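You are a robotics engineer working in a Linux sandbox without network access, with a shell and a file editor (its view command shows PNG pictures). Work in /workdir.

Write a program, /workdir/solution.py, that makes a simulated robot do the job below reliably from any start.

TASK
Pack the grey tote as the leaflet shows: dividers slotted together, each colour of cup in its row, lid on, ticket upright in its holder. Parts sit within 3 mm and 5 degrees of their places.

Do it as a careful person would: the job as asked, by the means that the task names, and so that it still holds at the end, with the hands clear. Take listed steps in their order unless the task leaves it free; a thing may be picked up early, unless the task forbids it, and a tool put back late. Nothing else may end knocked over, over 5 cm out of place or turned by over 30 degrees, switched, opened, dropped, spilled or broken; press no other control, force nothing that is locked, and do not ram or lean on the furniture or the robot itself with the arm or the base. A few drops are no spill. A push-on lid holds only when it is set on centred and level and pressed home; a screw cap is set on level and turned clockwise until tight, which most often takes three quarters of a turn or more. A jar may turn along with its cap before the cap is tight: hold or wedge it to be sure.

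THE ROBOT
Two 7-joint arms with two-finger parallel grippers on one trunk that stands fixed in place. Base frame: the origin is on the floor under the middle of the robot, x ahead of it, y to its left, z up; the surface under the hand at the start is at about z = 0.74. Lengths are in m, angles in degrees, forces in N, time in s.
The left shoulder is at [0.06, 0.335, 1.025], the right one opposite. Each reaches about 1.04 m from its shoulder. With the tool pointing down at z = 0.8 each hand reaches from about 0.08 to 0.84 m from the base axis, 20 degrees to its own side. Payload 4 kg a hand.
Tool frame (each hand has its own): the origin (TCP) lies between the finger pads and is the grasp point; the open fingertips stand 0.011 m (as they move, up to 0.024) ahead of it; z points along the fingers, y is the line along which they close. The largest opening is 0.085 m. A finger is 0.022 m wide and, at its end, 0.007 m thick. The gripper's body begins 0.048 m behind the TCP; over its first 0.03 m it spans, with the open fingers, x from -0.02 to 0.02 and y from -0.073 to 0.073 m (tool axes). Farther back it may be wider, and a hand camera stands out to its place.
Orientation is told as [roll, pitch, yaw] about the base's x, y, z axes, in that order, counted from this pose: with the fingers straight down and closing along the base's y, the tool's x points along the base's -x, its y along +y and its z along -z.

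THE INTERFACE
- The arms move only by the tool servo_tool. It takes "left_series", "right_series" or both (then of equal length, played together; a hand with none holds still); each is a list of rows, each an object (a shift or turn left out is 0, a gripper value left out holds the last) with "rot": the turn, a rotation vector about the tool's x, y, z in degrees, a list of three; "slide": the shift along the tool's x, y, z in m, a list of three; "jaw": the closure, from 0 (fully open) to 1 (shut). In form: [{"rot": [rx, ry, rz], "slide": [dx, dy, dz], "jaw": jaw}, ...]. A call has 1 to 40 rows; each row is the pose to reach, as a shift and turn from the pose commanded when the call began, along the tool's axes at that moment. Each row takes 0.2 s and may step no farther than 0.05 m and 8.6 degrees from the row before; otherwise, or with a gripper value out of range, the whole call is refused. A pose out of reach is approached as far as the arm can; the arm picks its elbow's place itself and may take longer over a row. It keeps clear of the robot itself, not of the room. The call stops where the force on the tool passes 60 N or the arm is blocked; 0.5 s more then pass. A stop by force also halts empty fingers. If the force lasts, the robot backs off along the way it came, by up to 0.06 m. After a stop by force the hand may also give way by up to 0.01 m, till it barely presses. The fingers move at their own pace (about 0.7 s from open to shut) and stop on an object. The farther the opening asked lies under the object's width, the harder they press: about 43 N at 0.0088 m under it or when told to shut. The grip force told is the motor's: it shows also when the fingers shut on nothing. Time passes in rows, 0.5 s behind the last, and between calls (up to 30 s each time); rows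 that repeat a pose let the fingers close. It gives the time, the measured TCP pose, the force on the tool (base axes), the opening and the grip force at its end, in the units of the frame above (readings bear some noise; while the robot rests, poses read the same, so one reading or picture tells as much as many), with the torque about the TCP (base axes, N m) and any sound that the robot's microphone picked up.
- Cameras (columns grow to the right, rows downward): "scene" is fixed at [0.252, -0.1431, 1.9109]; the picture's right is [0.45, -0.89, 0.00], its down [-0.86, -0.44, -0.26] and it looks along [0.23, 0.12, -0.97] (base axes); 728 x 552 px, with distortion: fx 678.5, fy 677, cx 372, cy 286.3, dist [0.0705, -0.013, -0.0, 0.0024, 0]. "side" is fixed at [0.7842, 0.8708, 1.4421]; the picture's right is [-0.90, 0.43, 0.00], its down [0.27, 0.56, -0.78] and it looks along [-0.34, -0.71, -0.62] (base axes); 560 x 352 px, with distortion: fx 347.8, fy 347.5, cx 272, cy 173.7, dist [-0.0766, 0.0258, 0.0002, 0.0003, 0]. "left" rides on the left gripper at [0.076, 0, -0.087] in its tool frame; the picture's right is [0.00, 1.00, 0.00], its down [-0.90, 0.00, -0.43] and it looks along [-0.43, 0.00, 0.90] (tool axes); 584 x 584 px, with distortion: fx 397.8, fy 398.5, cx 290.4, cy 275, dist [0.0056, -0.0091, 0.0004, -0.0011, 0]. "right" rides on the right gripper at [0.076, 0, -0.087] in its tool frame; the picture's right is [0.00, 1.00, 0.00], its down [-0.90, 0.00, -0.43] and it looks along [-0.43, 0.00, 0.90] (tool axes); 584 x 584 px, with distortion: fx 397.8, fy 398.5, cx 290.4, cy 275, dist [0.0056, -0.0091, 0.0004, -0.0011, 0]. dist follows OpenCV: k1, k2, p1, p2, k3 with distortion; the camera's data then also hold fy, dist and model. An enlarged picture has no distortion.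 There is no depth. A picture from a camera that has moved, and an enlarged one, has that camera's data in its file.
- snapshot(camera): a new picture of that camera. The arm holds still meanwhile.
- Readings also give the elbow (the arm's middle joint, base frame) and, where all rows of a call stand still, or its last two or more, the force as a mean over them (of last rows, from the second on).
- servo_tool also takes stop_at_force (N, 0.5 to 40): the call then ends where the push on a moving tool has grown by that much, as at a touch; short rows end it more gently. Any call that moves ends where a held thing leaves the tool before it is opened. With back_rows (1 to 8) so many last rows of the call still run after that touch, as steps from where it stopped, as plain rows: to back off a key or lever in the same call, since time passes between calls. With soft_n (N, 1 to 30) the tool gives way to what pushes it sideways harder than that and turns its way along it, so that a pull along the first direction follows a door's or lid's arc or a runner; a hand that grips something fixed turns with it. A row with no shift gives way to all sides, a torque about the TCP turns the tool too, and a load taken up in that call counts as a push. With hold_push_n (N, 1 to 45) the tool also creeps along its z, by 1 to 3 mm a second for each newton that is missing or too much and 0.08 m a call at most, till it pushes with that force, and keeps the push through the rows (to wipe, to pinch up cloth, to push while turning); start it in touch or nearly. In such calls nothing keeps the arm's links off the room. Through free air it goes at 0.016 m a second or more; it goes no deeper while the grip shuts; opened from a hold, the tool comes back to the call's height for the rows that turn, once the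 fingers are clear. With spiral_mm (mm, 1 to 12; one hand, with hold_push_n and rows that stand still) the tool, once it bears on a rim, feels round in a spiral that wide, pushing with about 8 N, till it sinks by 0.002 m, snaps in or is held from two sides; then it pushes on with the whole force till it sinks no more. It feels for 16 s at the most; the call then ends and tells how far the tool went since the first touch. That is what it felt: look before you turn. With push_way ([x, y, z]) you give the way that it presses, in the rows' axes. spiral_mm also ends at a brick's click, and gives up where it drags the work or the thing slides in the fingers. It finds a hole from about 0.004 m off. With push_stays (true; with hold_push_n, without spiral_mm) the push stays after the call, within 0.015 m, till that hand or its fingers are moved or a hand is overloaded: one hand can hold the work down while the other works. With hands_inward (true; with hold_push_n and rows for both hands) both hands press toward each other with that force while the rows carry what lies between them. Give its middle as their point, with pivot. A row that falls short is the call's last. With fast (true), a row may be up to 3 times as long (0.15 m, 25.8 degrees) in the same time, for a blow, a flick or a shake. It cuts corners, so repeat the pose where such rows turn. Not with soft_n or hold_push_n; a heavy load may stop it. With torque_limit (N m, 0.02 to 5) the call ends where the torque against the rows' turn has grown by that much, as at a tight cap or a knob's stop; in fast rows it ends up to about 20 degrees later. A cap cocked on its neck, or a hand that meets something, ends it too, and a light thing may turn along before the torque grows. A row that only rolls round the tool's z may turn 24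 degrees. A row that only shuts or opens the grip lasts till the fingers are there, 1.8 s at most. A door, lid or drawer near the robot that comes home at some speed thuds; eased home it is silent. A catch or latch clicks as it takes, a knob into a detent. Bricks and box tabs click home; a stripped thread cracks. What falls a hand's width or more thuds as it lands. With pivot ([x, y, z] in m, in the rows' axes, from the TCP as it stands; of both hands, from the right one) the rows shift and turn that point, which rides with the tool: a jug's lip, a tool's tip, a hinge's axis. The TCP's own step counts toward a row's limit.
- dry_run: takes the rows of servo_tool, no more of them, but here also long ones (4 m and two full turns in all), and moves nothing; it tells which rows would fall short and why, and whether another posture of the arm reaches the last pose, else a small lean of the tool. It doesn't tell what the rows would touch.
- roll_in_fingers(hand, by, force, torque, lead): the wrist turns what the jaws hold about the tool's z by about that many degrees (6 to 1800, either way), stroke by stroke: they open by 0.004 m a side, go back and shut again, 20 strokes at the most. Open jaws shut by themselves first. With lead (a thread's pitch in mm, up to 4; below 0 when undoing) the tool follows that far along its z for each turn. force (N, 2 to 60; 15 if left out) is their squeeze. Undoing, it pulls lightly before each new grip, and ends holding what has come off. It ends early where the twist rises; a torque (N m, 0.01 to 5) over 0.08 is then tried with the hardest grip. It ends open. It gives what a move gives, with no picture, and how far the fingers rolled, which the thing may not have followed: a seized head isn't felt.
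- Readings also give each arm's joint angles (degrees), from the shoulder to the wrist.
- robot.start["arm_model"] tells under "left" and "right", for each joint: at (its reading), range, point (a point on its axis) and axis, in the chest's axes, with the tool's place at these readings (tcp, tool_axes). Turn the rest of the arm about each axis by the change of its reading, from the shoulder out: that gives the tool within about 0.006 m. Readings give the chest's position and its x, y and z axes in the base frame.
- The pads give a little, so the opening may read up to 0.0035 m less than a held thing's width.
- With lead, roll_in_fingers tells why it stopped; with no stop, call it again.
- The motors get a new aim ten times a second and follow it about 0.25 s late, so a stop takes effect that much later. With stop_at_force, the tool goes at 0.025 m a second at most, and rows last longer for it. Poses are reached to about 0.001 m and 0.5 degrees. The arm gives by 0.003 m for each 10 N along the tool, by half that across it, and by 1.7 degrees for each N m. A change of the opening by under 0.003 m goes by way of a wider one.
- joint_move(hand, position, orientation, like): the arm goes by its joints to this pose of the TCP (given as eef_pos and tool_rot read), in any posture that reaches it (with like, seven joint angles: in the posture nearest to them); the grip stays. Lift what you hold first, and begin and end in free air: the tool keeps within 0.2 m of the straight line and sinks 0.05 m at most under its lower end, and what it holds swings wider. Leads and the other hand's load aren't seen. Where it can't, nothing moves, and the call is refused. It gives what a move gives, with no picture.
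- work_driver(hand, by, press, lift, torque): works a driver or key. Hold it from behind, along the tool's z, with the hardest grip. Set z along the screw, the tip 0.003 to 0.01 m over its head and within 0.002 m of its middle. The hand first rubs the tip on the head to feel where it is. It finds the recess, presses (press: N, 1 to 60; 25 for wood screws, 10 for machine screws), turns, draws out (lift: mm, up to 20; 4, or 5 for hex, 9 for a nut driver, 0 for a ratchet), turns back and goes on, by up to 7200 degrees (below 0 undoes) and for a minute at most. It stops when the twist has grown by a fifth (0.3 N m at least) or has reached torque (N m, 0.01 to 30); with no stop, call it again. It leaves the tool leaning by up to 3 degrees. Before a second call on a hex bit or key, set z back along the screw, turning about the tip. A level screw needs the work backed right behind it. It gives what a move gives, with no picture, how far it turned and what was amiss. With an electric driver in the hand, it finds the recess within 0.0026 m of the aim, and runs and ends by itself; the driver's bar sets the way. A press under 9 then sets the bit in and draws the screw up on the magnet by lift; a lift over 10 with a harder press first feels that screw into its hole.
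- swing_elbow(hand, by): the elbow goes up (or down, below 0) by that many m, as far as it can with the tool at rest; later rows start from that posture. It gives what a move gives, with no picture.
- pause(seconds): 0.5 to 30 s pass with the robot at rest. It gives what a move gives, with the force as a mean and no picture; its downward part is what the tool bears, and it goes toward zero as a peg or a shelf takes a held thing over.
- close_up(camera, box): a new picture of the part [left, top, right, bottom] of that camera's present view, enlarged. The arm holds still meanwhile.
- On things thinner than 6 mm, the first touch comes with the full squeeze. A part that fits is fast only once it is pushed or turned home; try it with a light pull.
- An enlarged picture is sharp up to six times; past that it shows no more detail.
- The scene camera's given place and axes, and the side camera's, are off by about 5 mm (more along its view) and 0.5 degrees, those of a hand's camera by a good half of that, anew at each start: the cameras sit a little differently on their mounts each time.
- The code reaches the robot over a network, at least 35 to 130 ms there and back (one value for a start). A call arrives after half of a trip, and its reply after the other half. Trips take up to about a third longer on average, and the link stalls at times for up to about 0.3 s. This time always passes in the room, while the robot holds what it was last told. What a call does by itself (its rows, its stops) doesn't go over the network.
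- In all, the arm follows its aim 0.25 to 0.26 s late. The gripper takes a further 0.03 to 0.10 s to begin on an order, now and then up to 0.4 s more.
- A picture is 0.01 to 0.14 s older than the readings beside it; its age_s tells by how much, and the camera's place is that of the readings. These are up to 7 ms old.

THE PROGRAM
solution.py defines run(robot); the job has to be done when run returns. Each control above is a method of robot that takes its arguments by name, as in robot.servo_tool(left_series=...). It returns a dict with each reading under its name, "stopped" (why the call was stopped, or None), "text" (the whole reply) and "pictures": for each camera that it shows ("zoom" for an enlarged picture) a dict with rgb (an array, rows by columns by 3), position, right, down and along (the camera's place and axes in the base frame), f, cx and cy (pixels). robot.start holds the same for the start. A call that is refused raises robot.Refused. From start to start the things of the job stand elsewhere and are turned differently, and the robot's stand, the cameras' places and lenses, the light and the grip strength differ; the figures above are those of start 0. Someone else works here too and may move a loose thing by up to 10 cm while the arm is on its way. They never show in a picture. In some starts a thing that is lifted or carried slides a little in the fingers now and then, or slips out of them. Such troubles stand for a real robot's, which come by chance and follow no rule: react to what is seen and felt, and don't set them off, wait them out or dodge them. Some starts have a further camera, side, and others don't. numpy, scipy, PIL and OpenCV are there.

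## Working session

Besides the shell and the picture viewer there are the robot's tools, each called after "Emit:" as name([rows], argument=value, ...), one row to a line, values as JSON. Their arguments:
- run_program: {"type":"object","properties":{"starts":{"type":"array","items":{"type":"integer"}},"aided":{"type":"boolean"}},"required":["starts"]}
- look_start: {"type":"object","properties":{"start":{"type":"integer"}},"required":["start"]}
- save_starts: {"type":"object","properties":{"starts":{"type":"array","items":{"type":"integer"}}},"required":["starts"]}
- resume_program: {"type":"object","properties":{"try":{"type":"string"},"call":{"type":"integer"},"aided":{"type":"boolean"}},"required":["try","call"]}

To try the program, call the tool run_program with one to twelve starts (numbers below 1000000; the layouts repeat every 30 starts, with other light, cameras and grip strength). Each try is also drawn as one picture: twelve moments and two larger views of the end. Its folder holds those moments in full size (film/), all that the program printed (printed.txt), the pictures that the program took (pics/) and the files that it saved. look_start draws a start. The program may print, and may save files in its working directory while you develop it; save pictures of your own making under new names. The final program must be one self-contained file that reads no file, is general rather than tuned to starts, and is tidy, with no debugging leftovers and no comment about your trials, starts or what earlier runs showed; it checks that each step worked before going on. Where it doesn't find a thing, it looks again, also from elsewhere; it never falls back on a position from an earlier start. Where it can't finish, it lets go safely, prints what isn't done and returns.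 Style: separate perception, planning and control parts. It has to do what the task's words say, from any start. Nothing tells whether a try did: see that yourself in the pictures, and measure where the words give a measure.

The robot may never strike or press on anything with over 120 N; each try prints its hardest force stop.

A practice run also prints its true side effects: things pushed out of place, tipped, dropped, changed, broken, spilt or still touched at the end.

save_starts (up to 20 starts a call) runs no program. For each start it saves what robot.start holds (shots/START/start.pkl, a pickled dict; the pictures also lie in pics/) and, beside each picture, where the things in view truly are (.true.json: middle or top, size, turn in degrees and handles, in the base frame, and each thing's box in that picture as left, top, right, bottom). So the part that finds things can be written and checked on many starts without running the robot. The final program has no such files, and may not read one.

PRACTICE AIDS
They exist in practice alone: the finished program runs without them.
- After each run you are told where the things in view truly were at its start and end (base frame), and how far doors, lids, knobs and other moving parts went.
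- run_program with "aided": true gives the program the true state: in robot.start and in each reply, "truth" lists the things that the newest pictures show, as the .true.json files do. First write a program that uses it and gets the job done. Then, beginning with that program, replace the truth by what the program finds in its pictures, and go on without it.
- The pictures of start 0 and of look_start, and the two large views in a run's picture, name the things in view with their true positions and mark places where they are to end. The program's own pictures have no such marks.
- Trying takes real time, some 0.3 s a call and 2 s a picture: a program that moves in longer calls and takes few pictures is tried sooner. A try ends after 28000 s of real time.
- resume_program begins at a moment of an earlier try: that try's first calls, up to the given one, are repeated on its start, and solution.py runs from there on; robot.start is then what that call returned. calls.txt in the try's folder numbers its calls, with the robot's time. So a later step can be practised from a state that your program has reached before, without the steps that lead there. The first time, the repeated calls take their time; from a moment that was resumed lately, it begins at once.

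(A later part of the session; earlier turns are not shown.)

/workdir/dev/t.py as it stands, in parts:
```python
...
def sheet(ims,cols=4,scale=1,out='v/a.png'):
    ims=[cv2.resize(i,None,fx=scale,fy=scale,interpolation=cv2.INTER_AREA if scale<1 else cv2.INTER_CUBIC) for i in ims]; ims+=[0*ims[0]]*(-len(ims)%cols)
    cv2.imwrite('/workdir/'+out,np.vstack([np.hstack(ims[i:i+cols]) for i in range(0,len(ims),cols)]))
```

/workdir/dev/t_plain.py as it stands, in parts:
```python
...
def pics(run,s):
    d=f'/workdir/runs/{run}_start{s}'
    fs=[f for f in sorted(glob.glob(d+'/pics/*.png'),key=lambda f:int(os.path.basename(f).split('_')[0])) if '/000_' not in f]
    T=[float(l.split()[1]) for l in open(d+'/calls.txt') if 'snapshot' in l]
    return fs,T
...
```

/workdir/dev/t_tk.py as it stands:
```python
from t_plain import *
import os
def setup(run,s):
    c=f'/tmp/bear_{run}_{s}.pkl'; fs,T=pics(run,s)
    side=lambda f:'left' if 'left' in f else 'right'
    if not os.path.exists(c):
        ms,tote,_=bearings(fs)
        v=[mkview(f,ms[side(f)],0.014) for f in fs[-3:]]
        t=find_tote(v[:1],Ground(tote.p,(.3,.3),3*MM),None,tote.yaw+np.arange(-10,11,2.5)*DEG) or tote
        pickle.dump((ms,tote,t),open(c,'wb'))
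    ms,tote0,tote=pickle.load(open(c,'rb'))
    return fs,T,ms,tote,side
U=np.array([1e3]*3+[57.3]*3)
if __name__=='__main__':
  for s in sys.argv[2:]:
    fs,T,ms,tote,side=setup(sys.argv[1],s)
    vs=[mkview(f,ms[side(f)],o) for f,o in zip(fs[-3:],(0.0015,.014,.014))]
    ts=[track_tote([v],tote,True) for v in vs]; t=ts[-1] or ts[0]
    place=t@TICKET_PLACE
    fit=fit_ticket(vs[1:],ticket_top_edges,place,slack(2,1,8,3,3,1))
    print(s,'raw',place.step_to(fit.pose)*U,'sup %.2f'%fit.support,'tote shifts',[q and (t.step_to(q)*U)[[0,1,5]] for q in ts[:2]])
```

```bash
cd /workdir; sed -n 215,482p src/e_plan.py; sed -n 612,633p src/e_plan.py
```

```text
@dataclass
class Scene:
    """What is known of the table."""
    tote: Pose = None
    leaflet: Pose = None
    loose: list = field(default_factory=list)
    packed: list = field(default_factory=list)
    pegs: list = field(default_factory=list)
    cloth: np.ndarray = ()
    flats: list = ()
    border: float = -0.4

    @property
    def covered(self):
        return any(part.kind == "lid" for part in self.packed)

    def parts(self, name):
        return [part for part in self.loose if name in (part.name, part.kind)]

    def occupant(self, place):
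        return next((part for part in self.packed if part.place is place), None)

    def within_tote(self, part):
        return (np.abs(self.tote.local(part.middle)[:2]) < TOTE[:2] / 2 + 0.01).all()

    def add(self, part):
        (self.packed if part.place else self.loose).append(part)

    def remove(self, part):
        (self.packed if part.place else self.loose).remove(part)

    def seated(self, part, within):
        """Whether a packed part's middle lies within this distance of its place, and it stands straight."""
        meant = replace(part, pose=self.tote @ part.place)
        return norm(part.middle - meant.middle) < within and norm(meant.pose.step_to(part.pose)[3:]) < 3.5 * DEG

    def move_tote(self, pose):
        for part in self.packed:
            part.pose = pose @ self.tote.inverse() @ part.pose
        self.tote = pose

    def terrain(self, without=None):
        parts = [part for part in self.loose + self.packed if part is not without]
        solids = self.pegs + [points for part in parts for points in part.relief]
        if self.tote is not None:
            solids += [self.tote(points) for points in TOTE_WALLS + [corners(HOLDER_LOW, HOLDER_HIGH)]]
        if self.leaflet is None:
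            solids.append(corners((0.7, -0.5, TABLE), (1.2, 0.5, TABLE + LEAFLET[2])))
        return Terrain(solids, self.leaflet, self.cloth, self.border)

    def inland(self, point):
        """How far a point lies within the span of the things that stand, and so from the table's edge."""
        things = self.pegs + [self.tote(corners(*block(TOTE))), self.leaflet(LEAFLET_WEDGE)]
        things = np.concatenate(things + [np.reshape(self.flats, (-1, 3))])
        return cv2.pointPolygonTest(cv2.convexHull(things[:, :2].astype(np.float32)), tuple(point[:2]), True)

    def screens(self):
        """The upper halves of the dividers in their stands, which may hide a fallen one."""
        return [part.pose(np.maximum(SOLIDS[part.kind][0], (-1, -1, LONG[2] / 2)))
                for part in self.loose if part.kind in DIVIDERS and not part.stray]

    def large_things(self):
        """Solids whose images are not to be searched for cups."""
        things = [part.solids[0] for part in self.parts("lid")]
        things += [] if self.tote is None else [self.tote(corners(*block(TOTE)))]
        return things + ([] if self.leaflet is None else [self.leaflet(LEAFLET_WEDGE)])


# -------------------------------------------------------------------- grips


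@dataclass(eq=False)
class Grip:
    """A way to hold a part: the tool's pose in the part's frame and the fingers' openings.

    slant is the turn by which the part comes into line with the fingers as it is lifted.
    """
    tool: Pose
    free: float
    hold: float
    reads: tuple
    cost: float
    sunk: float = 0.0
    scoops: bool = False
    slant: Pose = Pose()


def tool_at(spot, behind, pitch, opening):
    """The tool pose, pitched about the closing line, that has the spot so far behind its fingertips."""
    axes = turn(Y * pitch) @ DOWN
    return Pose(spot - axes[:, 2] * (fingertip(opening) - behind), axes)


def edge_grips(top, width, depth, offsets, free, reads, cost=0.0):
    """Grips from above on something upright, whose fingertips reach depth under its top."""
    return [Grip(tool_at(np.array([offset, 0, top - depth + 0.011 * abs(np.sin(pitch))]), 0, pitch, width),
                 free, max(0, width - 0.009), reads, cost + 1.5 * abs(pitch) + 25 * abs(offset + 0.008 * np.sin(pitch)))
            for pitch in signed(0, 10, 20, 30, 38) for offset in np.array(offsets) * MM - 0.008 * np.sin(pitch)]


# The cells leave no room for fingers beside a cup, so it goes in on fingers spread within it.
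INNER_GRIPS = [Grip(tool_at(Z * 0.033, 0.0205 - 0.011 * abs(pitch), pitch, 0), 0.0, 0.0167, (0.003, 0.016),
                    3 * abs(pitch), 0.033) for pitch in signed(0, 8, 16)]
OUTER_GRIPS = [Grip(tool_at(Z * 0.03, 0.007, pitch, 0.044), 0.06, 0.038, (0.04, 0.048), 0.5)
               for pitch in signed(0, 20, 33, 45, 57, 70, 87, 110, 135, 155)]
GRIPS = {
    "long divider": edge_grips(LONG[2], LONG[1], 0.024, (0, -25, 25), 0.012, (0.0015, 0.0045)),
    "short divider": edge_grips(SHORT[2], SHORT[1], 0.024, (0,), 0.012, (0.0015, 0.0045)),
    "cup": INNER_GRIPS,
    "lid": edge_grips(LID[2] + HANDLE[2], HANDLE[1], 0.0145, (0, -15, 15), 0.034, (0.011, 0.018)),
    "ticket": edge_grips(TICKET[2], TICKET[1], 0.016, (0,), 0.014, (0.0005, 0.003))}
# A lid that lies far off is reached by a hand that leans sideways.
GRIPS["lid"] += [replace(grip, slant=Pose(Z * 0.02, turn(X * roll)) @ Pose(-Z * 0.02), cost=grip.cost + 25 * abs(roll))
                 for grip in GRIPS["lid"][:9:3] for roll in signed(4, 8)]
WALL_GRIPS = [replace(grip, tool=Pose.flat(*(out * (TOTE - TOTE_WALL) / 2), heading(out) + way) @ grip.tool)
              for grip in edge_grips(TOTE[2], TOTE_WALL, 0.013, (0,), 0.014, (0.0015, 0.0045))[:3]
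              for out in (X, -X, Y, -Y) for way in signed(90)]
# Not grips, but shut fingertips that rest on a spot, or across a divider's top.
RAKES = [Grip(tool_at(0 * Z, 0, pitch, 0), 0.0, 0.0, (), abs(pitch)) for pitch in signed(0, 10, 20)]
TAMPERS = [replace(grip, tool=Pose.flat(0, 0, LONG[2], np.pi / 2) @ grip.tool) for grip in RAKES]


def stances(kind, pose):
    """The poses that a part of this kind cannot be told from."""
    count = 16 if kind == "cup" and abs(pose.R[2, 2]) > 0.9 else 2
    return [pose @ Pose.flat(0, 0, 0, 2 * np.pi * k / count) for k in range(count)]


# ---------------------------------------------------------------- transfers


@dataclass
class Transfer:
    """Which arm takes which part with which grip, and the stances in which it is taken and put.

    Without put, the part is to be handed to the other arm.
    """
    cost: float
    side: str
    part: Part
    grip: Grip
    taken: Pose
    put: Pose

    @property
    def load(self):
        """The part as it is held, with its pose in the tool frame."""
        askew = self.taken.inverse() @ self.part.pose if self.grip.scoops else Pose()
        return replace(self.part, pose=self.grip.tool.inverse() @ askew, place=None)


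def easiest(side, poses, grip, terrain):
    """Cost and choice of the pose in which a part is easiest to get at with this grip."""
    options = []
    for pose in poses:
        tool = pose @ grip.tool
        cost = terrain.strain(side, tool.shifted(Z * 0.08))
        if cost < np.inf:
            options.append((max(cost, terrain.strain(side, tool)), pose))
    best = np.inf, None
    for cost, pose in sorted(options, key=lambda option: option[0]):
        if cost >= best[0] - 0.1:
            break
        best = min(best, (cost + terrain.crowding(pose @ grip.tool, grip.free), pose), key=lambda option: option[0])
    return best


def disfavour(failed, part, side, grip):
    """The cost that failed transfers add to their like."""
    return (3 if part.stray else 1) * sum(0.3 * (old.side == side) + 0.3 * (old.grip is grip) + 0.5 for old in failed
                                          if old.grip not in RAKES and norm(old.part.middle - part.middle) < 0.02)


def plan_transfer(scene, parts, grips, places, failed):
    """The cheapest transfer of one of the parts to one of the places; None if there is none."""
    around_places = scene.terrain(without=parts[0] if len(parts) == 1 else None)
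    putting = functools.cache(lambda side, grip: easiest(side, places, grip, around_places))
    best = None
    for part in parts:
        terrain = scene.terrain(without=part)
        for side, grip in itertools.product(SHOULDERS, grips):
            cost, taken = easiest(side, [pose @ grip.slant for pose in stances(part.kind, part.pose)], grip, terrain)
            cost += grip.cost + disfavour(failed, part, side, grip)
            limit = np.inf if best is None else best.cost
            if cost < limit and cost + putting(side, grip)[0] < limit:
                best = Transfer(cost + putting(side, grip)[0], side, part, grip, taken, putting(side, grip)[1])
    return best


def within_reach(scene, tote):
    """Whether all parts could be brought to a tote that stands here, even if it creeps a little."""
    def serves(side, grip, kind, pose):
        tools = [stance @ grip.tool for stance in stances(kind, pose)]
        return any(max(strain(side, tool), strain(side, tool.shifted(Z * 0.08))) < np.inf for tool in tools)

    cup_places = [("cup", place) for _, place in CUP_PLACES]
    for kind, place in DIVIDER_PLACES + cup_places + [("lid", LID_PLACE), ("ticket", TICKET_PLACE)]:
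        sources = [] if kind == "cup" else [part.pose for part in scene.parts(kind) if part.upright]
        for creep in circle(0.012, 0, 3):
            if not any(serves(side, grip, kind, tote.shifted(creep) @ place)
                       and all(serves(side, grip, kind, pose @ grip.slant) for pose in sources)
                       for grip in GRIPS[kind] for side in SHOULDERS):
                return False
    return True


def plan_haul(scene):
    """A short slide of the tote that brings all of it within reach; None if none is needed or will do."""
    if within_reach(scene, scene.tote):
        return None
    terrain, foot = replace(scene, tote=None).terrain(), cloud(corners(*block(TOTE)), 0.01)
    for length, aside in itertools.product((0.02, 0.032), signed(0, 25, 50)):
        goal = scene.tote.shifted(-level(aside) * length)
        if terrain.room(goal(foot), TABLE - MM) >= 8 * MM and within_reach(scene, goal):
            hauls = [Transfer(max(easiest(side, [pose], grip, terrain)[0] for pose in (scene.tote, goal))
                              + 10 * norm(np.cross(scene.tote.R @ grip.tool.p, level(aside))[2:]),
                              side, None, grip, scene.tote, goal) for side in SHOULDERS for grip in WALL_GRIPS]
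            return min((haul for haul in hauls if haul.cost < np.inf), key=lambda haul: haul.cost, default=None)
    return None


def staging_spots(scene, place):
    """Free flat spots from which a standing cup can be taken to this place, the handiest first."""
    terrain = scene.terrain()
    ways = [(side, grip) for side, grip in itertools.product(SHOULDERS, INNER_GRIPS)
            if easiest(side, stances("cup", place), grip, terrain)[0] < np.inf]
    spots = []
    for spot in scene.flats:
        if terrain.room(spot + circle(0.03, 0.02, 12), TABLE) >= 16 * MM:
            poses = stances("cup", Pose(spot))[::4]
            cost = min((grip.cost + terrain.strain(side, (pose @ grip.tool).shifted(Z * 0.08))
                        for side, grip in ways for pose in poses), default=np.inf)
            spots.append((cost + abs(spot[1] + 0.2), spot))
    chosen = []
    for cost, spot in sorted(spots, key=lambda item: item[0]):
        if cost < np.inf and len(chosen) < 10 and all(norm(spot - rival) > 0.055 for rival in chosen):
            chosen.append(spot)
    return chosen


def easy_to_stand(pose):
    """Whether an arm can take a cup that lies like this by a grip that also suits it when it stands."""
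    tools = [stance @ grip.tool for stance in stances("cup", pose) for grip in OUTER_GRIPS[5:7]]
    return any(tool.R[2, 2] < 0 and strain(side, tool) < 0.2 for tool in tools for side in SHOULDERS)


def plan_staging(scene, cups, place, failed):
    """A transfer that makes one of the cups easier to take to its place; None if there is none."""
    spots = staging_spots(scene, place)
    standing = [pose for spot in spots for pose in stances("cup", Pose(spot))[::2]]
    lying = [Pose.flat(*spot, yaw) @ ON_ITS_SIDE for spot in spots for yaw in signed(30, 90, 125)]
    lying = [stance for pose in lying if easy_to_stand(pose) for stance in stances("cup", pose)]
    upright = [cup for cup in cups if cup.upright]
    return ((upright and plan_transfer(scene, upright, INNER_GRIPS, standing, failed))
            or plan_transfer(scene, cups, OUTER_GRIPS, standing, failed)
            or plan_transfer(scene, cups, OUTER_GRIPS, lying, failed))


# ------------------------------------------------------------ fallen plates
# A plate that leans is pinched upright. One that lies is scooped up across its breadth and handed to
# the other arm, which takes it by its top. One that leaves no room for either is first raked into the open.

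MEETING, WIDE = np.array([0.5, 0, 1.0]), 0.026
# A cost that a grip only comes to by failing again and again.
HOPELESS = 8


    return None


def plan_fetch(scene, parts, places, failed):
    """The next move that brings one of the parts towards one of the places; None if there is none.

    The tote has to be clear first. Then go the parts that stand, and plates from the front, as
    that leaves the most room round one that has fallen.
    """
    parts = [part for part in parts if part.stray and scene.within_tote(part)] or parts
    plates = sorted((part for part in parts if part.kind in PLATES), key=lambda plate: plate.middle[0])
    groups = [[plate] for plate in plates] or [parts]
    plans = itertools.chain(
        (plan_transfer(scene, [part for part in group if part.upright], GRIPS[parts[0].kind], places, failed)
         for group in groups),
        (plan_salvage(scene, plate, places, failed) for plate in sorted(plates, key=lambda plate: plate.pose.tilt)),
        (plan_rake(scene, plate, failed) for plate in plates if plate.stray))
    plan = None
    for plan in filter(None, plans):
        if plan.cost < HOPELESS:
            break
    return plan
```

```bash
cd /workdir; cat src/g_control.py; ls runs/038_start317/pics | grep png | sed -n 85,110p
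```

```text
# ================================================================== control


class Setback(Exception):
    """A step went wrong; the scene has to be looked at again before going on."""


class Lost(Setback):
    """What the hand held has left it."""


# A picture that shows too little can also make a computation fail.
TROUBLES = (Setback, ValueError, cv2.error)


def jaw_for(opening):
    """The closure that gives this opening."""
    openings, closures = (0, 13, 16.7, 25.5, 34.4, 55.5, 59.5, 85), (1, 0.845, 0.8, 0.7, 0.6, 0.35, 0.3, 0)
    return float(np.interp(opening / MM, openings, closures))


class Arm:
    """One arm: its readings, its moves and its camera.

    Rows count from the commanded pose, which is not told; aim estimates it. Each
    move ends with an error of its own, so aim takes over only a share of that.
    """

    def __init__(self, robot, side):
        self.robot, self.side, self.mount = robot, side, Mount()
        self.load, self.grip = None, None
        self.read(robot.start)
        self.aim = self.tool

    def read(self, reply):
        def value(name):
            return reply[f"{self.side}_{name}"]

        axes = Rotation.from_euler("xyz", value("tool_rot"), degrees=True).as_matrix()
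        self.tool = Pose(value("eef_pos"), axes @ DOWN)
        self.opening = value("width")
        self.elbow, self.joints = np.array(value("elbow")), np.array(value("joint angles")) * DEG
        roll = self.joints[6]
        self.twist = bearing(self.side, self.tool) + np.pi + (-roll if self.side == "left" else roll)

    @property
    def sag(self):
        """How far the elbow has swung away from straight up, about the line from shoulder to wrist."""
        way = unit(wrist(self.tool) - SHOULDERS[self.side])
        return angle_between(np.cross(way, self.elbow - SHOULDERS[self.side]), np.cross(way, Z))

    @property
    def wound(self):
        """Whether the arm is twisted in itself, which brings its joints to their stops early."""
        return np.abs(self.joints[[0, 2, 4]]).max() > 95 * DEG

    @property
    def bulk(self):
        return bulk(self.opening, self.load)

    def order(self, control, **arguments):
        try:
            reply = control(**arguments)
        except self.robot.Refused as refusal:
            raise Setback(f"the {self.side} arm refused: {refusal}") from None
        self.read(reply)
        return reply

    def send(self, rows, **options):
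        """Plays rows; tells why they were stopped, if they were."""
        reply = self.order(self.robot.servo_tool, **{f"{self.side}_series": rows}, **options)
        if reply["stopped"] or "hold_push_n" in options:
            self.aim = self.tool
        if self.load and "left the tool" in (reply["stopped"] or ""):
            raise (Setback if self.holds() else Lost)(f"the {self.load.name} slipped in the fingers")
        return reply["stopped"]

    def follow(self, goals, stride, swivel, opening=None, **options):
        poses = list(path(self.side, self.aim, self.twist, goals, stride, swivel))
        for first in range(0, len(poses), 16):
            if len(poses) > 9 and not options and self.sag > 20 * DEG:
                self.raise_elbow()
            steps = [self.aim.step_to(pose) for pose in poses[first:first + 16]]
            rows = [{"slide": step[:3].tolist(), "rot": (step[3:] / DEG).tolist()} for step in steps]
            if opening is not None:
                rows[0]["jaw"] = jaw_for(opening)
            stopped = self.send(rows, **options)
            if stopped:
                return stopped
            self.aim = self.aim @ Pose.of(steps[-1])
        error = self.aim.step_to(self.tool)
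        self.aim = self.aim @ Pose.of(error * (1 if norm(error[:3]) > 0.012 else 0.4 if len(poses) == 1 else 0.15))
        return None

    def move(self, *goals, stride=0.035, opening=None, within=0.02):
        """Moves through free air by way of these poses."""
        stopped = self.follow(goals, stride, 7 * DEG, opening)
        if not stopped and norm(self.tool.p - goals[-1].p) > 0.012:
            self.raise_elbow()
            stopped = self.follow(goals[-1:], 0.01, 3 * DEG)
        if stopped or norm(self.tool.p - goals[-1].p) > within:
            raise Setback(f"the {self.side} arm did not get there: {stopped or 'it fell short'}")

    def feel(self, goal, force, stride=0.005):
        """Moves slowly to the goal; tells whether it met this force on the way."""
        return bool(self.follow([goal], stride, 3 * DEG, stop_at_force=force))

    def settle(self, goal, within=0.6 * MM):
        """Corrects what is left of the last move's error."""
        for _ in range(6):
            error = self.tool.step_to(goal)
            if norm(error[:3] @ self.tool.R[:2].T) < within and norm(error[:3]) < 2 * within \
                    and norm(error[3:]) < 0.3 * DEG:
                break
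            self.move(goal, stride=0.005)

    def lower(self, goal, clearance, force, up=Z):
        """Comes straight down on the goal, slowly over the last stretch; gives the height that is left."""
        above = goal.shifted(up * clearance)
        self.move(above, stride=0.012)
        self.settle(above, MM)
        self.feel(goal, force, 0.02)
        return (self.tool.p - goal.p) @ up

    def thread(self, goal, ways, span, within, mouth=8 * MM, force=3.5):
        """Feels for a narrow opening under the load, up to span mm along these ways; tells whether it sank in.

        Over the depth of the mouth it goes slowly and stops at this force.
        """
        shifts = [sign * step * MM * way for step in range(1, span + 1) for way in ways for sign in (-1, 1)]
        height = self.tool.p[2] + 2 * MM
        for aim in [goal, goal] + [goal.shifted(shift) for shift in shifts]:
            self.settle(Pose((*aim.p[:2], height), aim.R), 0.5 * MM)
            if not self.feel(Pose((*aim.p[:2], height - mouth), aim.R), force, 2 * MM):
                self.feel(aim, 5, 3 * MM)
            if self.tool.p[2] - goal.p[2] < within:
                return True
            height = self.tool.p[2] + 3 * MM
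        return False

    def press(self, force, rows=6):
        """Presses straight down, then eases off."""
        down = -Z @ self.tool.R
        self.send([{"slide": [0, 0, 0]}] * rows, hold_push_n=force, push_way=down.tolist())
        self.send([{"slide": (-down * force * 0.5 * MM).tolist()}])

    def rub(self, shifts, force):
        """Moves by way of these level shifts while it presses down."""
        rows = [{"slide": (shift @ self.aim.R).tolist()} for shift in shifts]
        self.send(rows, hold_push_n=force, push_way=(-Z @ self.aim.R).tolist())

    def set_fingers(self, opening):
        self.send([{"jaw": jaw_for(opening)}])

    def holds(self):
        return self.grip is not None and self.grip.reads[0] < self.opening < self.grip.reads[1]

    def may_hold(self):
        """Fingers that are spread within a cup can give way, so their opening does not prove that it is gone."""
        return self.load is not None and (self.holds() or self.grip.sunk > 0)

    def check_hold(self):
        if not self.may_hold():
            raise Lost(f"the {self.load.name} is not in the fingers")

    def raise_elbow(self):
        self.order(self.robot.swing_elbow, hand=self.side, by=0.15)

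    def unwind(self):
        angles = Rotation.from_matrix(self.tool.R @ DOWN).as_euler("xyz", degrees=True)
        self.order(self.robot.joint_move, hand=self.side, position=self.tool.p.tolist(), orientation=angles.tolist(),
                   like=[0, 5, 0, 110, 0, 65, 0])
        self.aim = self.tool

    def look(self):
        picture = self.robot.snapshot(camera=self.side)["pictures"][self.side]
        return View(picture, self.mount, self.opening, self.grip.sunk if self.load else 0.0)


class Mover:
    """Takes the arms about the scene, clear of what stands in it."""

    def __init__(self, robot, scene):
        self.scene = scene
        self.arms = {side: Arm(robot, side) for side in SHOULDERS}

    def arm(self, side):
        """The arm of this side, ready to work and with the other one out of its way."""
        if self.arms[side].wound and not self.arms[side].load:
            self.park(self.arms[side])
        self.park(self.arms[opposite(side)])
        return self.arms[side]

    def arm_at(self, spot):
        """The arm whose hand is nearest to this spot, with the other one out of its way."""
        return self.arm(min(self.arms, key=lambda side: norm((self.arms[side].tool.p - spot)[:2])))

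    def park(self, arm):
        if norm(arm.tool.p - PARKS[arm.side].p) > 0.03:
            self.travel(arm, [PARKS[arm.side]])
            if arm.wound and not arm.load:
                arm.unwind()

    def lift(self, arm, spare=0.0):
        """Raises the hand until it and its load are clear of all things, with this height to spare."""
        clear = self.scene.terrain().hover(arm.tool, arm.bulk).shifted(Z * spare)
        if clear.p[2] > arm.tool.p[2] + 8 * MM:
            arm.move(clear, stride=0.012)

    def travel(self, arm, goals, opening=None, within=0.02):
        """Goes to the first of the goals to which there is a clear way."""
        terrain = self.scene.terrain()
        points = arm.bulk if opening is None else np.concatenate([arm.bulk, bulk(opening)])
        if not terrain.room(arm.tool(points)):
            arm.move(terrain.hover(arm.tool, points), stride=0.012)
        for goal in itertools.islice(goals, 4):
            way = route(arm.side, arm.tool, arm.twist, goal, terrain, points)
            if way:
                return arm.move(*way, opening=opening, within=within)
        raise Setback(f"the {arm.side} arm has no clear way")

    def hover(self, arm, tool, opening=None, peek=0.0):
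        """Goes over the pose; if it can, by peek along the tool's x from there."""
        terrain, points = self.scene.terrain(), arm.bulk if opening is None else bulk(opening)
        self.travel(arm, (terrain.hover(tool @ Pose(X * shift), points) for shift in (peek, 0)), opening)

    def look_at(self, arm, target, distance, slant=(0, 0, 0), twists=None, opening=None):
        points = arm.bulk if opening is None else bulk(opening)
        self.travel(arm, viewpoints(arm.side, arm.tool, np.array(target), distance, self.scene.terrain(),
                                    points, slant, twists), opening, 0.08)
        return arm.look()
541_left.png
543_left.png
545_left.png
547_left.png
551_right.png
553_right.png
555_right.png
557_right.png
561_left.png
563_left.png
565_left.png
567_left.png
570_right.png
572_right.png
574_right.png
577_right.png
580_left.png
583_left.png
585_left.png
587_left.png
590_right.png
592_right.png
594_right.png
596_right.png
599_left.png
601_left.png
```

```bash
cd /workdir; ls runs/038_start317/pics | grep png | sed -n 60,85p; cat dev/t_plain.py; cat dev/t.py; cat dev/mkresume.py; cat dev/x_resume.py; cat dev/x_debug.py
```

```text
338_right.png
347_right.png
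349_right.png
365_right.png
373_right.png
377_right.png
385_right.png
395_right.png
397_right.png
412_right.png
426_right.png
430_right.png
443_right.png
451_right.png
453_right.png
461_right.png
472_right.png
474_right.png
484_right.png
497_right.png
501_left.png
516_left.png
522_left.png
526_right.png
528_right.png
541_left.png
"""re-measure packed cups over time in a plain run's pictures"""
from t import *
def pics(run,s):
    d=f'/workdir/runs/{run}_start{s}'
    fs=[f for f in sorted(glob.glob(d+'/pics/*.png'),key=lambda f:int(os.path.basename(f).split('_')[0])) if '/000_' not in f]
    T=[float(l.split()[1]) for l in open(d+'/calls.txt') if 'snapshot' in l]
    return fs,T
def bearings(fs):
    ms={'left':Mount(),'right':Mount()}
    side=lambda f:'left' if 'left' in f else 'right'
    vs=[mkview(f,ms[side(f)]) for f in fs[:20]]
    lid=find_lid(vs[:8]); tote=find_tote(vs[:8],Ground(cell=3*MM),lid)
    fit=fit_edges(vs,tote_edges,tote,slack(6,6,.3,.05,.05,2),16,list(ms.values()))
    for m in ms.values(): m.known=True
    tote=Pose.flat(*fit.pose.p[:2],TABLE,fit.pose.yaw)
    tote=min([tote,tote@HALF_TURN],key=lambda t:holder_darkness(vs,t) or .85)
    return ms,tote,side
if __name__=='__main__':
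  run=sys.argv[1]
  for s in sys.argv[2:]:
    fs,T=pics(run,s); ms,tote,side=bearings(fs); rows=[]
    for k,f in enumerate(fs[20:],20):
        v=mkview(f,ms[side(f)],0.0)
        if norm((v.camera.p-tote.p)[:2])>.25: continue
        fit=fit_edges([v],tote_edges,tote,slack(1.5,1.5,.7,.2,.2,.7),9)
        if not fit.good(.6,15): continue
        tote=Pose.flat(*fit.pose.p[:2],TABLE,fit.pose.yaw)
        for i,(c,pl) in enumerate(CUP_PLACES):
            g=tote@pl
            if v.shows(v.project(g(circle(.023,.046,16)))).mean()<.7: continue
            p=find_packed(Part('cup',g,c),[v],g)
            if p: rows.append((i,k,T[k],*(g.local(p.p)[:2]/MM),fit.shown,v.camera.p[2]))
    np.save(f'/tmp/cups_{run}_{s}.npy',np.array(rows))
"""helpers for offline tests of the src parts"""
import sys, glob, json, os, re, time
sys.path.insert(0,'/workdir/dev')
import numpy as np, cv2
from util import loadpic, truth, mont
src=''.join(open(f).read() for f in sorted(glob.glob('/workdir/src/*.py')))
open('/tmp/sol.py','w').write(src); sys.path.insert(0,'/tmp')
import importlib, sol
from sol import *
np.set_printoptions(precision=2,suppress=True,linewidth=160)
def mkview(png,mount=None,opening=0.085):
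    v=View(loadpic(png),mount or Mount(),opening); v.name=png; return v
def draw(view,items=(),mask=True,scale=1):
    im=np.clip(view.rgb[:,:,::-1]*1.2,0,255).astype(np.uint8).copy()
    if mask: im[view.free<.5,2]=np.minimum(im[view.free<.5,2].astype(int)+50,255)
    im=cv2.resize(im,None,fx=scale,fy=scale,interpolation=cv2.INTER_CUBIC)
    for it in items:
        pose,model=it[:2]; col=it[2] if len(it)>2 else (0,0,255)
        for u,v in (place_edges(view,pose,model)[1]+.5)*scale-.5:
            if 0<=u<im.shape[1]-1 and 0<=v<im.shape[0]-1: im[int(round(v)),int(round(u))]=col
    return im
def survey(s,run='010'):
    d=f'/workdir/runs/{run}_start{s}/pics'; ml,mr=Mount(),Mount()
    return [mkview(f,ml) for f in sorted(glob.glob(d+'/*_left.png'))[1:3]]+[mkview(f,mr) for f in sorted(glob.glob(d+'/*_right.png'))[1:5]]
def true_tote(s):
    t=[t for t in truth(s%30) if 'tote' in t['name']][0]
    return Pose.flat(*t['centre'][:2],0.74,t['yaw']*DEG)@Pose((0,.0035,0))
def show(p): return f"{np.round(p.p*1000,1)} yaw {p.yaw/DEG:.2f} tilt {p.tilt/DEG:.2f}"
import pickle
def runviews(run,s):
    d=f'/workdir/runs/{run}_start{s}'; data=pickle.load(open(d+'/data.pkl','rb')); fs=[f for f in sorted(glob.glob(d+'/pics/*.png')) if '/000_' not in f]
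    ms={'left':Mount(),'right':Mount()}; out=[]
    for f,e in zip(fs,data):
        v=mkview(f,ms[e['side']],e['opening']); v.tag=e['tag']; v.side=e['side']; v.tool=Pose(e['p'],e['R']); v.exact=Pose(e['pos'],e['axes']); v.opening=e['opening']; out.append(v)
    return out,ms
def mstep(m): return np.round(Pose().step_to(m.error)*[1e3,1e3,1e3,57.3,57.3,57.3],2)
def P(t): return t and Pose(*t)
def replay(run,s=None):
    d=glob.glob(f'/workdir/runs/{run}_start{s if s is not None else "*"}')[0]; data=pickle.load(open(d+'/data.pkl','rb')); fs=[f for f in sorted(glob.glob(d+'/pics/*.png'),key=lambda f:int(os.path.basename(f).split('_')[0])) if '/000_' not in f]
    class L:
        def __len__(s): return len(data)
        def __getitem__(s,i):
            if isinstance(i,slice): return [s[k] for k in range(len(data))[i]]
            e=data[i]; m=Mount(); m.error=Pose(*e['mount']); m.known=e['known']
            if not m.known:
                k=[q for q in data if q['side']==e['side'] and q['known']]
                if k: m.error=Pose(*k[0]['mount'])
            v=View(loadpic(fs[i]),m,e['opening'],e['sunk']); v.name=fs[i]; v.tag=e['tag']; v.side=e['side']; v.tool=Pose(e['p'],e['R']); v.opening=e['opening']; sc=e['scene']
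            v.scene=Scene(P(sc['tote']),P(sc['leaflet']),[Part(k,P(p),c) for k,p,c in sc['loose']],[Part(k,P(p),c,P(q)) for k,p,c,q in sc['packed']],border=sc['border'])
            v.load=e['load'] and Part(e['load'][0],Pose(*e['load'][1:])); return v
    return L()
def sheet(ims,cols=4,scale=1,out='v/a.png'):
    ims=[cv2.resize(i,None,fx=scale,fy=scale,interpolation=cv2.INTER_AREA if scale<1 else cv2.INTER_CUBIC) for i in ims]; ims+=[0*ims[0]]*(-len(ims)%cols)
    cv2.imwrite('/workdir/'+out,np.vstack([np.hstack(ims[i:i+cols]) for i in range(0,len(ims),cols)]))
"""writes x_resume.py: state after the lid of a plain run, for resume_program"""
from t_tk import *
run,s,mode=sys.argv[1:4]
fs,T,ms,tote,side=setup(run,s)
vs=[mkview(f,ms[side(f)]) for f in fs[:8]]
sc=Scene(tote,loose=[find_lid(vs)]); lf=find_leaflet([v.without(*sc.large_things()) for v in vs]); tk=find_standing_ticket(vs,Ground())
R=lambda p:f'Pose({p.p.tolist()}, {p.R.tolist()})'
open('x_resume.py','w').write(f'''

def run(robot):
    P = Packer(_Robot(robot)); sc = P.scene
    for side, e in (('left', {R(ms['left'].error)}), ('right', {R(ms['right'].error)})):
        m = P.mover.arms[side].mount; m.error, m.known = e, True
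    sc.tote, sc.leaflet = {R(tote)}, {R(lf)}
    tk = {R(tk.pose)}
    sc.pegs += map(tk, PEGS['ticket']); P.scout.leads.append(tk)
    sc.add(Part('lid', sc.tote @ LID_PLACE, place=LID_PLACE))
    sc.add(Part('ticket', sc.tote @ TICKET_PLACE, place=TICKET_PLACE) if {mode=='packed'} else Part('ticket', tk))
    print(P.attempt(*list(P.steps())[-1])); P.withdraw()
    raise SystemExit('probe only')
''')


def run(robot):
    P = Packer(_Robot(robot)); sc = P.scene
    for side, e in (('left', Pose([-0.003493403234911871, -0.0006265885809673497, -0.0023216399873212056], [[0.9999905044391774, 0.0025776675047393094, 0.003513781682833979], [-0.002573011903384461, 0.9999958068989961, -0.0013288318817594154], [-0.003517192235953424, 0.0013197782616595365, 0.9999929437471629]])), ('right', Pose([-0.003864855596157404, -0.0014781549716360446, 0.005430880182284196], [[0.9999960640648254, -0.0028056710435564085, 8.053124685963862e-06], [0.002805676310755776, 0.9999836249312286, -0.004987790075650811], [5.94110537134502e-06, 0.004987793038493656, 0.999987560865288]]))):
        m = P.mover.arms[side].mount; m.error, m.known = e, True
    sc.tote, sc.leaflet = Pose([0.6055959061592304, 0.054814885145840535, 0.74], [[-0.2011907598746391, 0.9795520803617669, 0.0], [-0.9795520803617669, -0.2011907598746391, 0.0], [0.0, 0.0, 1.0]]), Pose([0.784, 0.051999999999999935, 0.74], [[0.9975640502598242, 0.0697564737441253, 0.0], [-0.0697564737441253, 0.9975640502598242, 0.0], [0.0, 0.0, 1.0]])
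    tk = Pose([0.4406610429400346, 0.26029969664904806, 0.7485149152471634], [[-0.013314209273127021, -0.9998674401615512, -0.009371976110582244], [0.9999113072737756, -0.013316724349669514, 0.00020600641841886664], [-0.0003307831327178685, -0.009368402071904303, 0.9999560608472446]])
    sc.pegs += map(tk, PEGS['ticket']); P.scout.leads.append(tk)
    sc.add(Part('lid', sc.tote @ LID_PLACE, place=LID_PLACE))
    sc.add(Part('ticket', sc.tote @ TICKET_PLACE, place=TICKET_PLACE) if False else Part('ticket', tk))
    print(P.attempt(*list(P.steps())[-1])); P.withdraw()
    raise SystemExit('probe only')


# ---- development only
import pickle, time, traceback
_log = open('log.txt', 'w'); _data = []; _n = [0]; _t0 = time.time(); _job = [None]
np.set_printoptions(precision=1, suppress=True, linewidth=200)
def log(*a): print(f'[{_n[0]}]', *a, file=_log, flush=True)
def _fmt(p): return f'{p.p*1000} yaw {p.yaw/DEG:.1f} tilt {p.tilt/DEG:.1f}'
_K = np.array([1e3, 1e3, 1e3, 57.3, 57.3, 57.3])
_fp = find_packed
def find_packed(part, views, place):
    r = _fp(part, views, place); log('PACKED', part.name, r and place.step_to(r) * _K); return r
_hc = held_cup
def held_cup(view, expected):
    r = _hc(view, expected); log('HELD', None if r is expected else expected.step_to(r) * _K); return r
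class _Robot:
    def __init__(s, r): s.r = r; s.start = r.start; s.Refused = r.Refused
    def __getattr__(s, name):
        f = getattr(s.r, name)
        def call(**k):
            d = f(**k); _n[0] += 1
            if name != 'snapshot':
                side = k.get('hand') or ('left' if 'left_series' in k else 'right'); rows = k.get(side + '_series', [])
                w = np.array(d[side + '_eef_pos']) - WRIST * (Rotation.from_euler('xyz', d[side + '_tool_rot'], degrees=True).as_matrix() @ DOWN)[:, 2] - SHOULDERS[side]
                e = np.array(d[side + '_elbow']) - SHOULDERS[side]; u = unit(w); dev = angle_between(e - u * (e @ u), Z - u * u[2]) / DEG
                log('  ', name[:5], side[0], len(rows), {a: b for a, b in k.items() if a in ('stop_at_force', 'hold_push_n')} or '', np.array(d[side + '_eef_pos']) * 1000, f"w{d[side+'_width']*1000:.1f} el{dev:.0f} F", np.array(d[side + '_wrist_force']), 'J', [round(j) for j in d[side + '_joint angles']], f'L{norm(w)*1000:.0f}', 'STOP ' + d['stopped'][:75] if d['stopped'] else '', ' '.join('SOUND ' + l[:90] for l in d['text'].split('\n') if any(w in l.lower() for w in ('sound', 'click', 'thud', 'heard'))))
            return d
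        return call
_look = Arm.look
def _look2(s):
    v = _look(s); stack = [f.name for f in traceback.extract_stack()[:-1] if f.name not in ('run', '_run', '<module>', 'wrapped', '_run_code', '_run_module_as_main', 'run_path', '_run_module_code', 'look_at', 'attempt', 'main', 'serve') and 'solution' in f.filename][-4:]
    _data.append(dict(call=_n[0], side=s.side, p=s.tool.p, R=s.tool.R, opening=s.opening, mount=(s.mount.error.p, s.mount.error.R), known=s.mount.known, tag='/'.join(stack), sunk=s.grip.sunk if s.load else 0.0,
                      scene=_dump(_job[0].scene), load=s.load and (s.load.kind, s.load.pose.p, s.load.pose.R)))
    pickle.dump(_data, open('data.pkl', 'wb')); log('   look', len(_data) - 1, s.side[0], _data[-1]['tag']); return v
Arm.look = _look2
def _dump(sc):
    P = lambda p: p and (p.p, p.R)
    return dict(tote=P(sc.tote), leaflet=P(sc.leaflet), border=sc.border, loose=[(q.kind, P(q.pose), q.colour) for q in sc.loose], packed=[(q.kind, P(q.pose), q.colour, P(q.place)) for q in sc.packed])
def _wrap(cls, name, before=None, after=None):
    f = getattr(cls, name)
    def wrapped(*a, **k):
        if before: before(*a, **k)
        try: r = f(*a, **k)
        except Setback as e:
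            if not hasattr(e, 'seen'): e.seen = 1; log('SETBACK', name, e)
            raise
        if after: after(r, *a, **k)
        return r
    setattr(cls, name, wrapped)
_wrap(Packer, '__init__', after=lambda r, s, robot: _job.__setitem__(0, s))
_wrap(Packer, 'take', lambda s, t, *a: log('TAKE', t.part.name, _fmt(t.part.pose), t.side, f'c{t.cost:.1f} x{t.grip.tool.p[0]*1000:.0f}{"S" if t.grip.scoops else "" if t.put else "R"} free {t.grip.free*1000:.0f} pitch {np.arctan2(-t.grip.tool.R[0,2],-t.grip.tool.R[2,2])/DEG:.0f}'))
_wrap(Scout, 'take_stock', after=lambda r, s, v: [log('STOCK', p.name, _fmt(p.pose)) for p in s.scene.loose] + [log('STOCK flats', len(s.scene.flats), 'cloth', len(s.scene.cloth), 'tote', _fmt(s.scene.tote))])
_wrap(Scout, 'measure', after=lambda r, s, p, v: log('MEASURE', p.name, _fmt(p.pose), 'shift', (p.pose.p - r.inverse()(p.pose.p)) * 1000))
_wrap(Scout, 'seek_plate', after=lambda r, s, k: log('SEEK', k, r and _fmt(s.scene.loose[-1].pose)))
_wrap(Packer, 'rake', lambda s, t: log('RAKE', t.side, _fmt(t.taken), (t.put.p - t.taken.p) * 1000))
_wrap(Packer, 'hand_over', lambda *a: log('HANDOVER'))
_hp = held_plate
def held_plate(view, kind, expected):
    r = _hp(view, kind, expected); log('HELDPLATE', None if r is expected else expected.step_to(r) * _K); return r
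_wrap(Scene, 'move_tote', lambda s, p: log('TOTE', _fmt(p)))
_wrap(Arm, 'lower', after=lambda r, *a: log(f'LOWER left {r*1000:.1f}'))
_wrap(Arm, 'thread', after=lambda r, s, g, *a: log(f'THREAD {r} left {(s.tool.p[2]-g.p[2])*1000:.1f}'))
_wrap(Arm, 'set_fingers', after=lambda r, s, o, **k: s.grip and o == s.grip.hold and log(f'GRIP {s.opening*1000:.1f}'))
_wrap(Packer, 'attempt', lambda s, name, step: log('STEP', name, f't={time.time()-_t0:.0f} cpu={time.process_time():.0f}'))
_wrap(Packer, 'regroup', lambda s, t: log('REGROUP', t))
_wrap(Packer, 'tamp', after=lambda r, s, d: log('TAMP', _fmt(d.pose)))
_run = run
def run(robot):
    try: _run(_Robot(robot))
    except Exception: traceback.print_exc(file=_log); _log.flush(); raise
    log('END', f't={time.time()-_t0:.0f} cpu={time.process_time():.0f}')
```

```bash
cd /workdir/dev; cat > t_317.py <<'EOF'
from t_plain import *
fs,T=pics('038','317')
print(len(fs),len(T))
ims=[]
for f,t in zip(fs,T):
    if 755<t<816:
        print(f,t); im=cv2.imread(f); im=np.clip(255*(im/255.)**.7,0,255).astype(np.uint8); cv2.putText(im,str(t),(5,25),0,.9,(0,255,255),2); ims.append(im)
sheet(ims[:6],3,0.8)
EOF
python3 t_317.py
```

```text
144 144
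/workdir/runs/038_start317/pics/522_left.png 760.3
/workdir/runs/038_start317/pics/526_right.png 769.1
/workdir/runs/038_start317/pics/528_right.png 771.9
/workdir/runs/038_start317/pics/541_left.png 792.4
/workdir/runs/038_start317/pics/543_left.png 795.9
/workdir/runs/038_start317/pics/545_left.png 798.0
/workdir/runs/038_start317/pics/547_left.png 801.6
/workdir/runs/038_start317/pics/551_right.png 809.5
/workdir/runs/038_start317/pics/553_right.png 812.5
/workdir/runs/038_start317/pics/555_right.png 815.4
```

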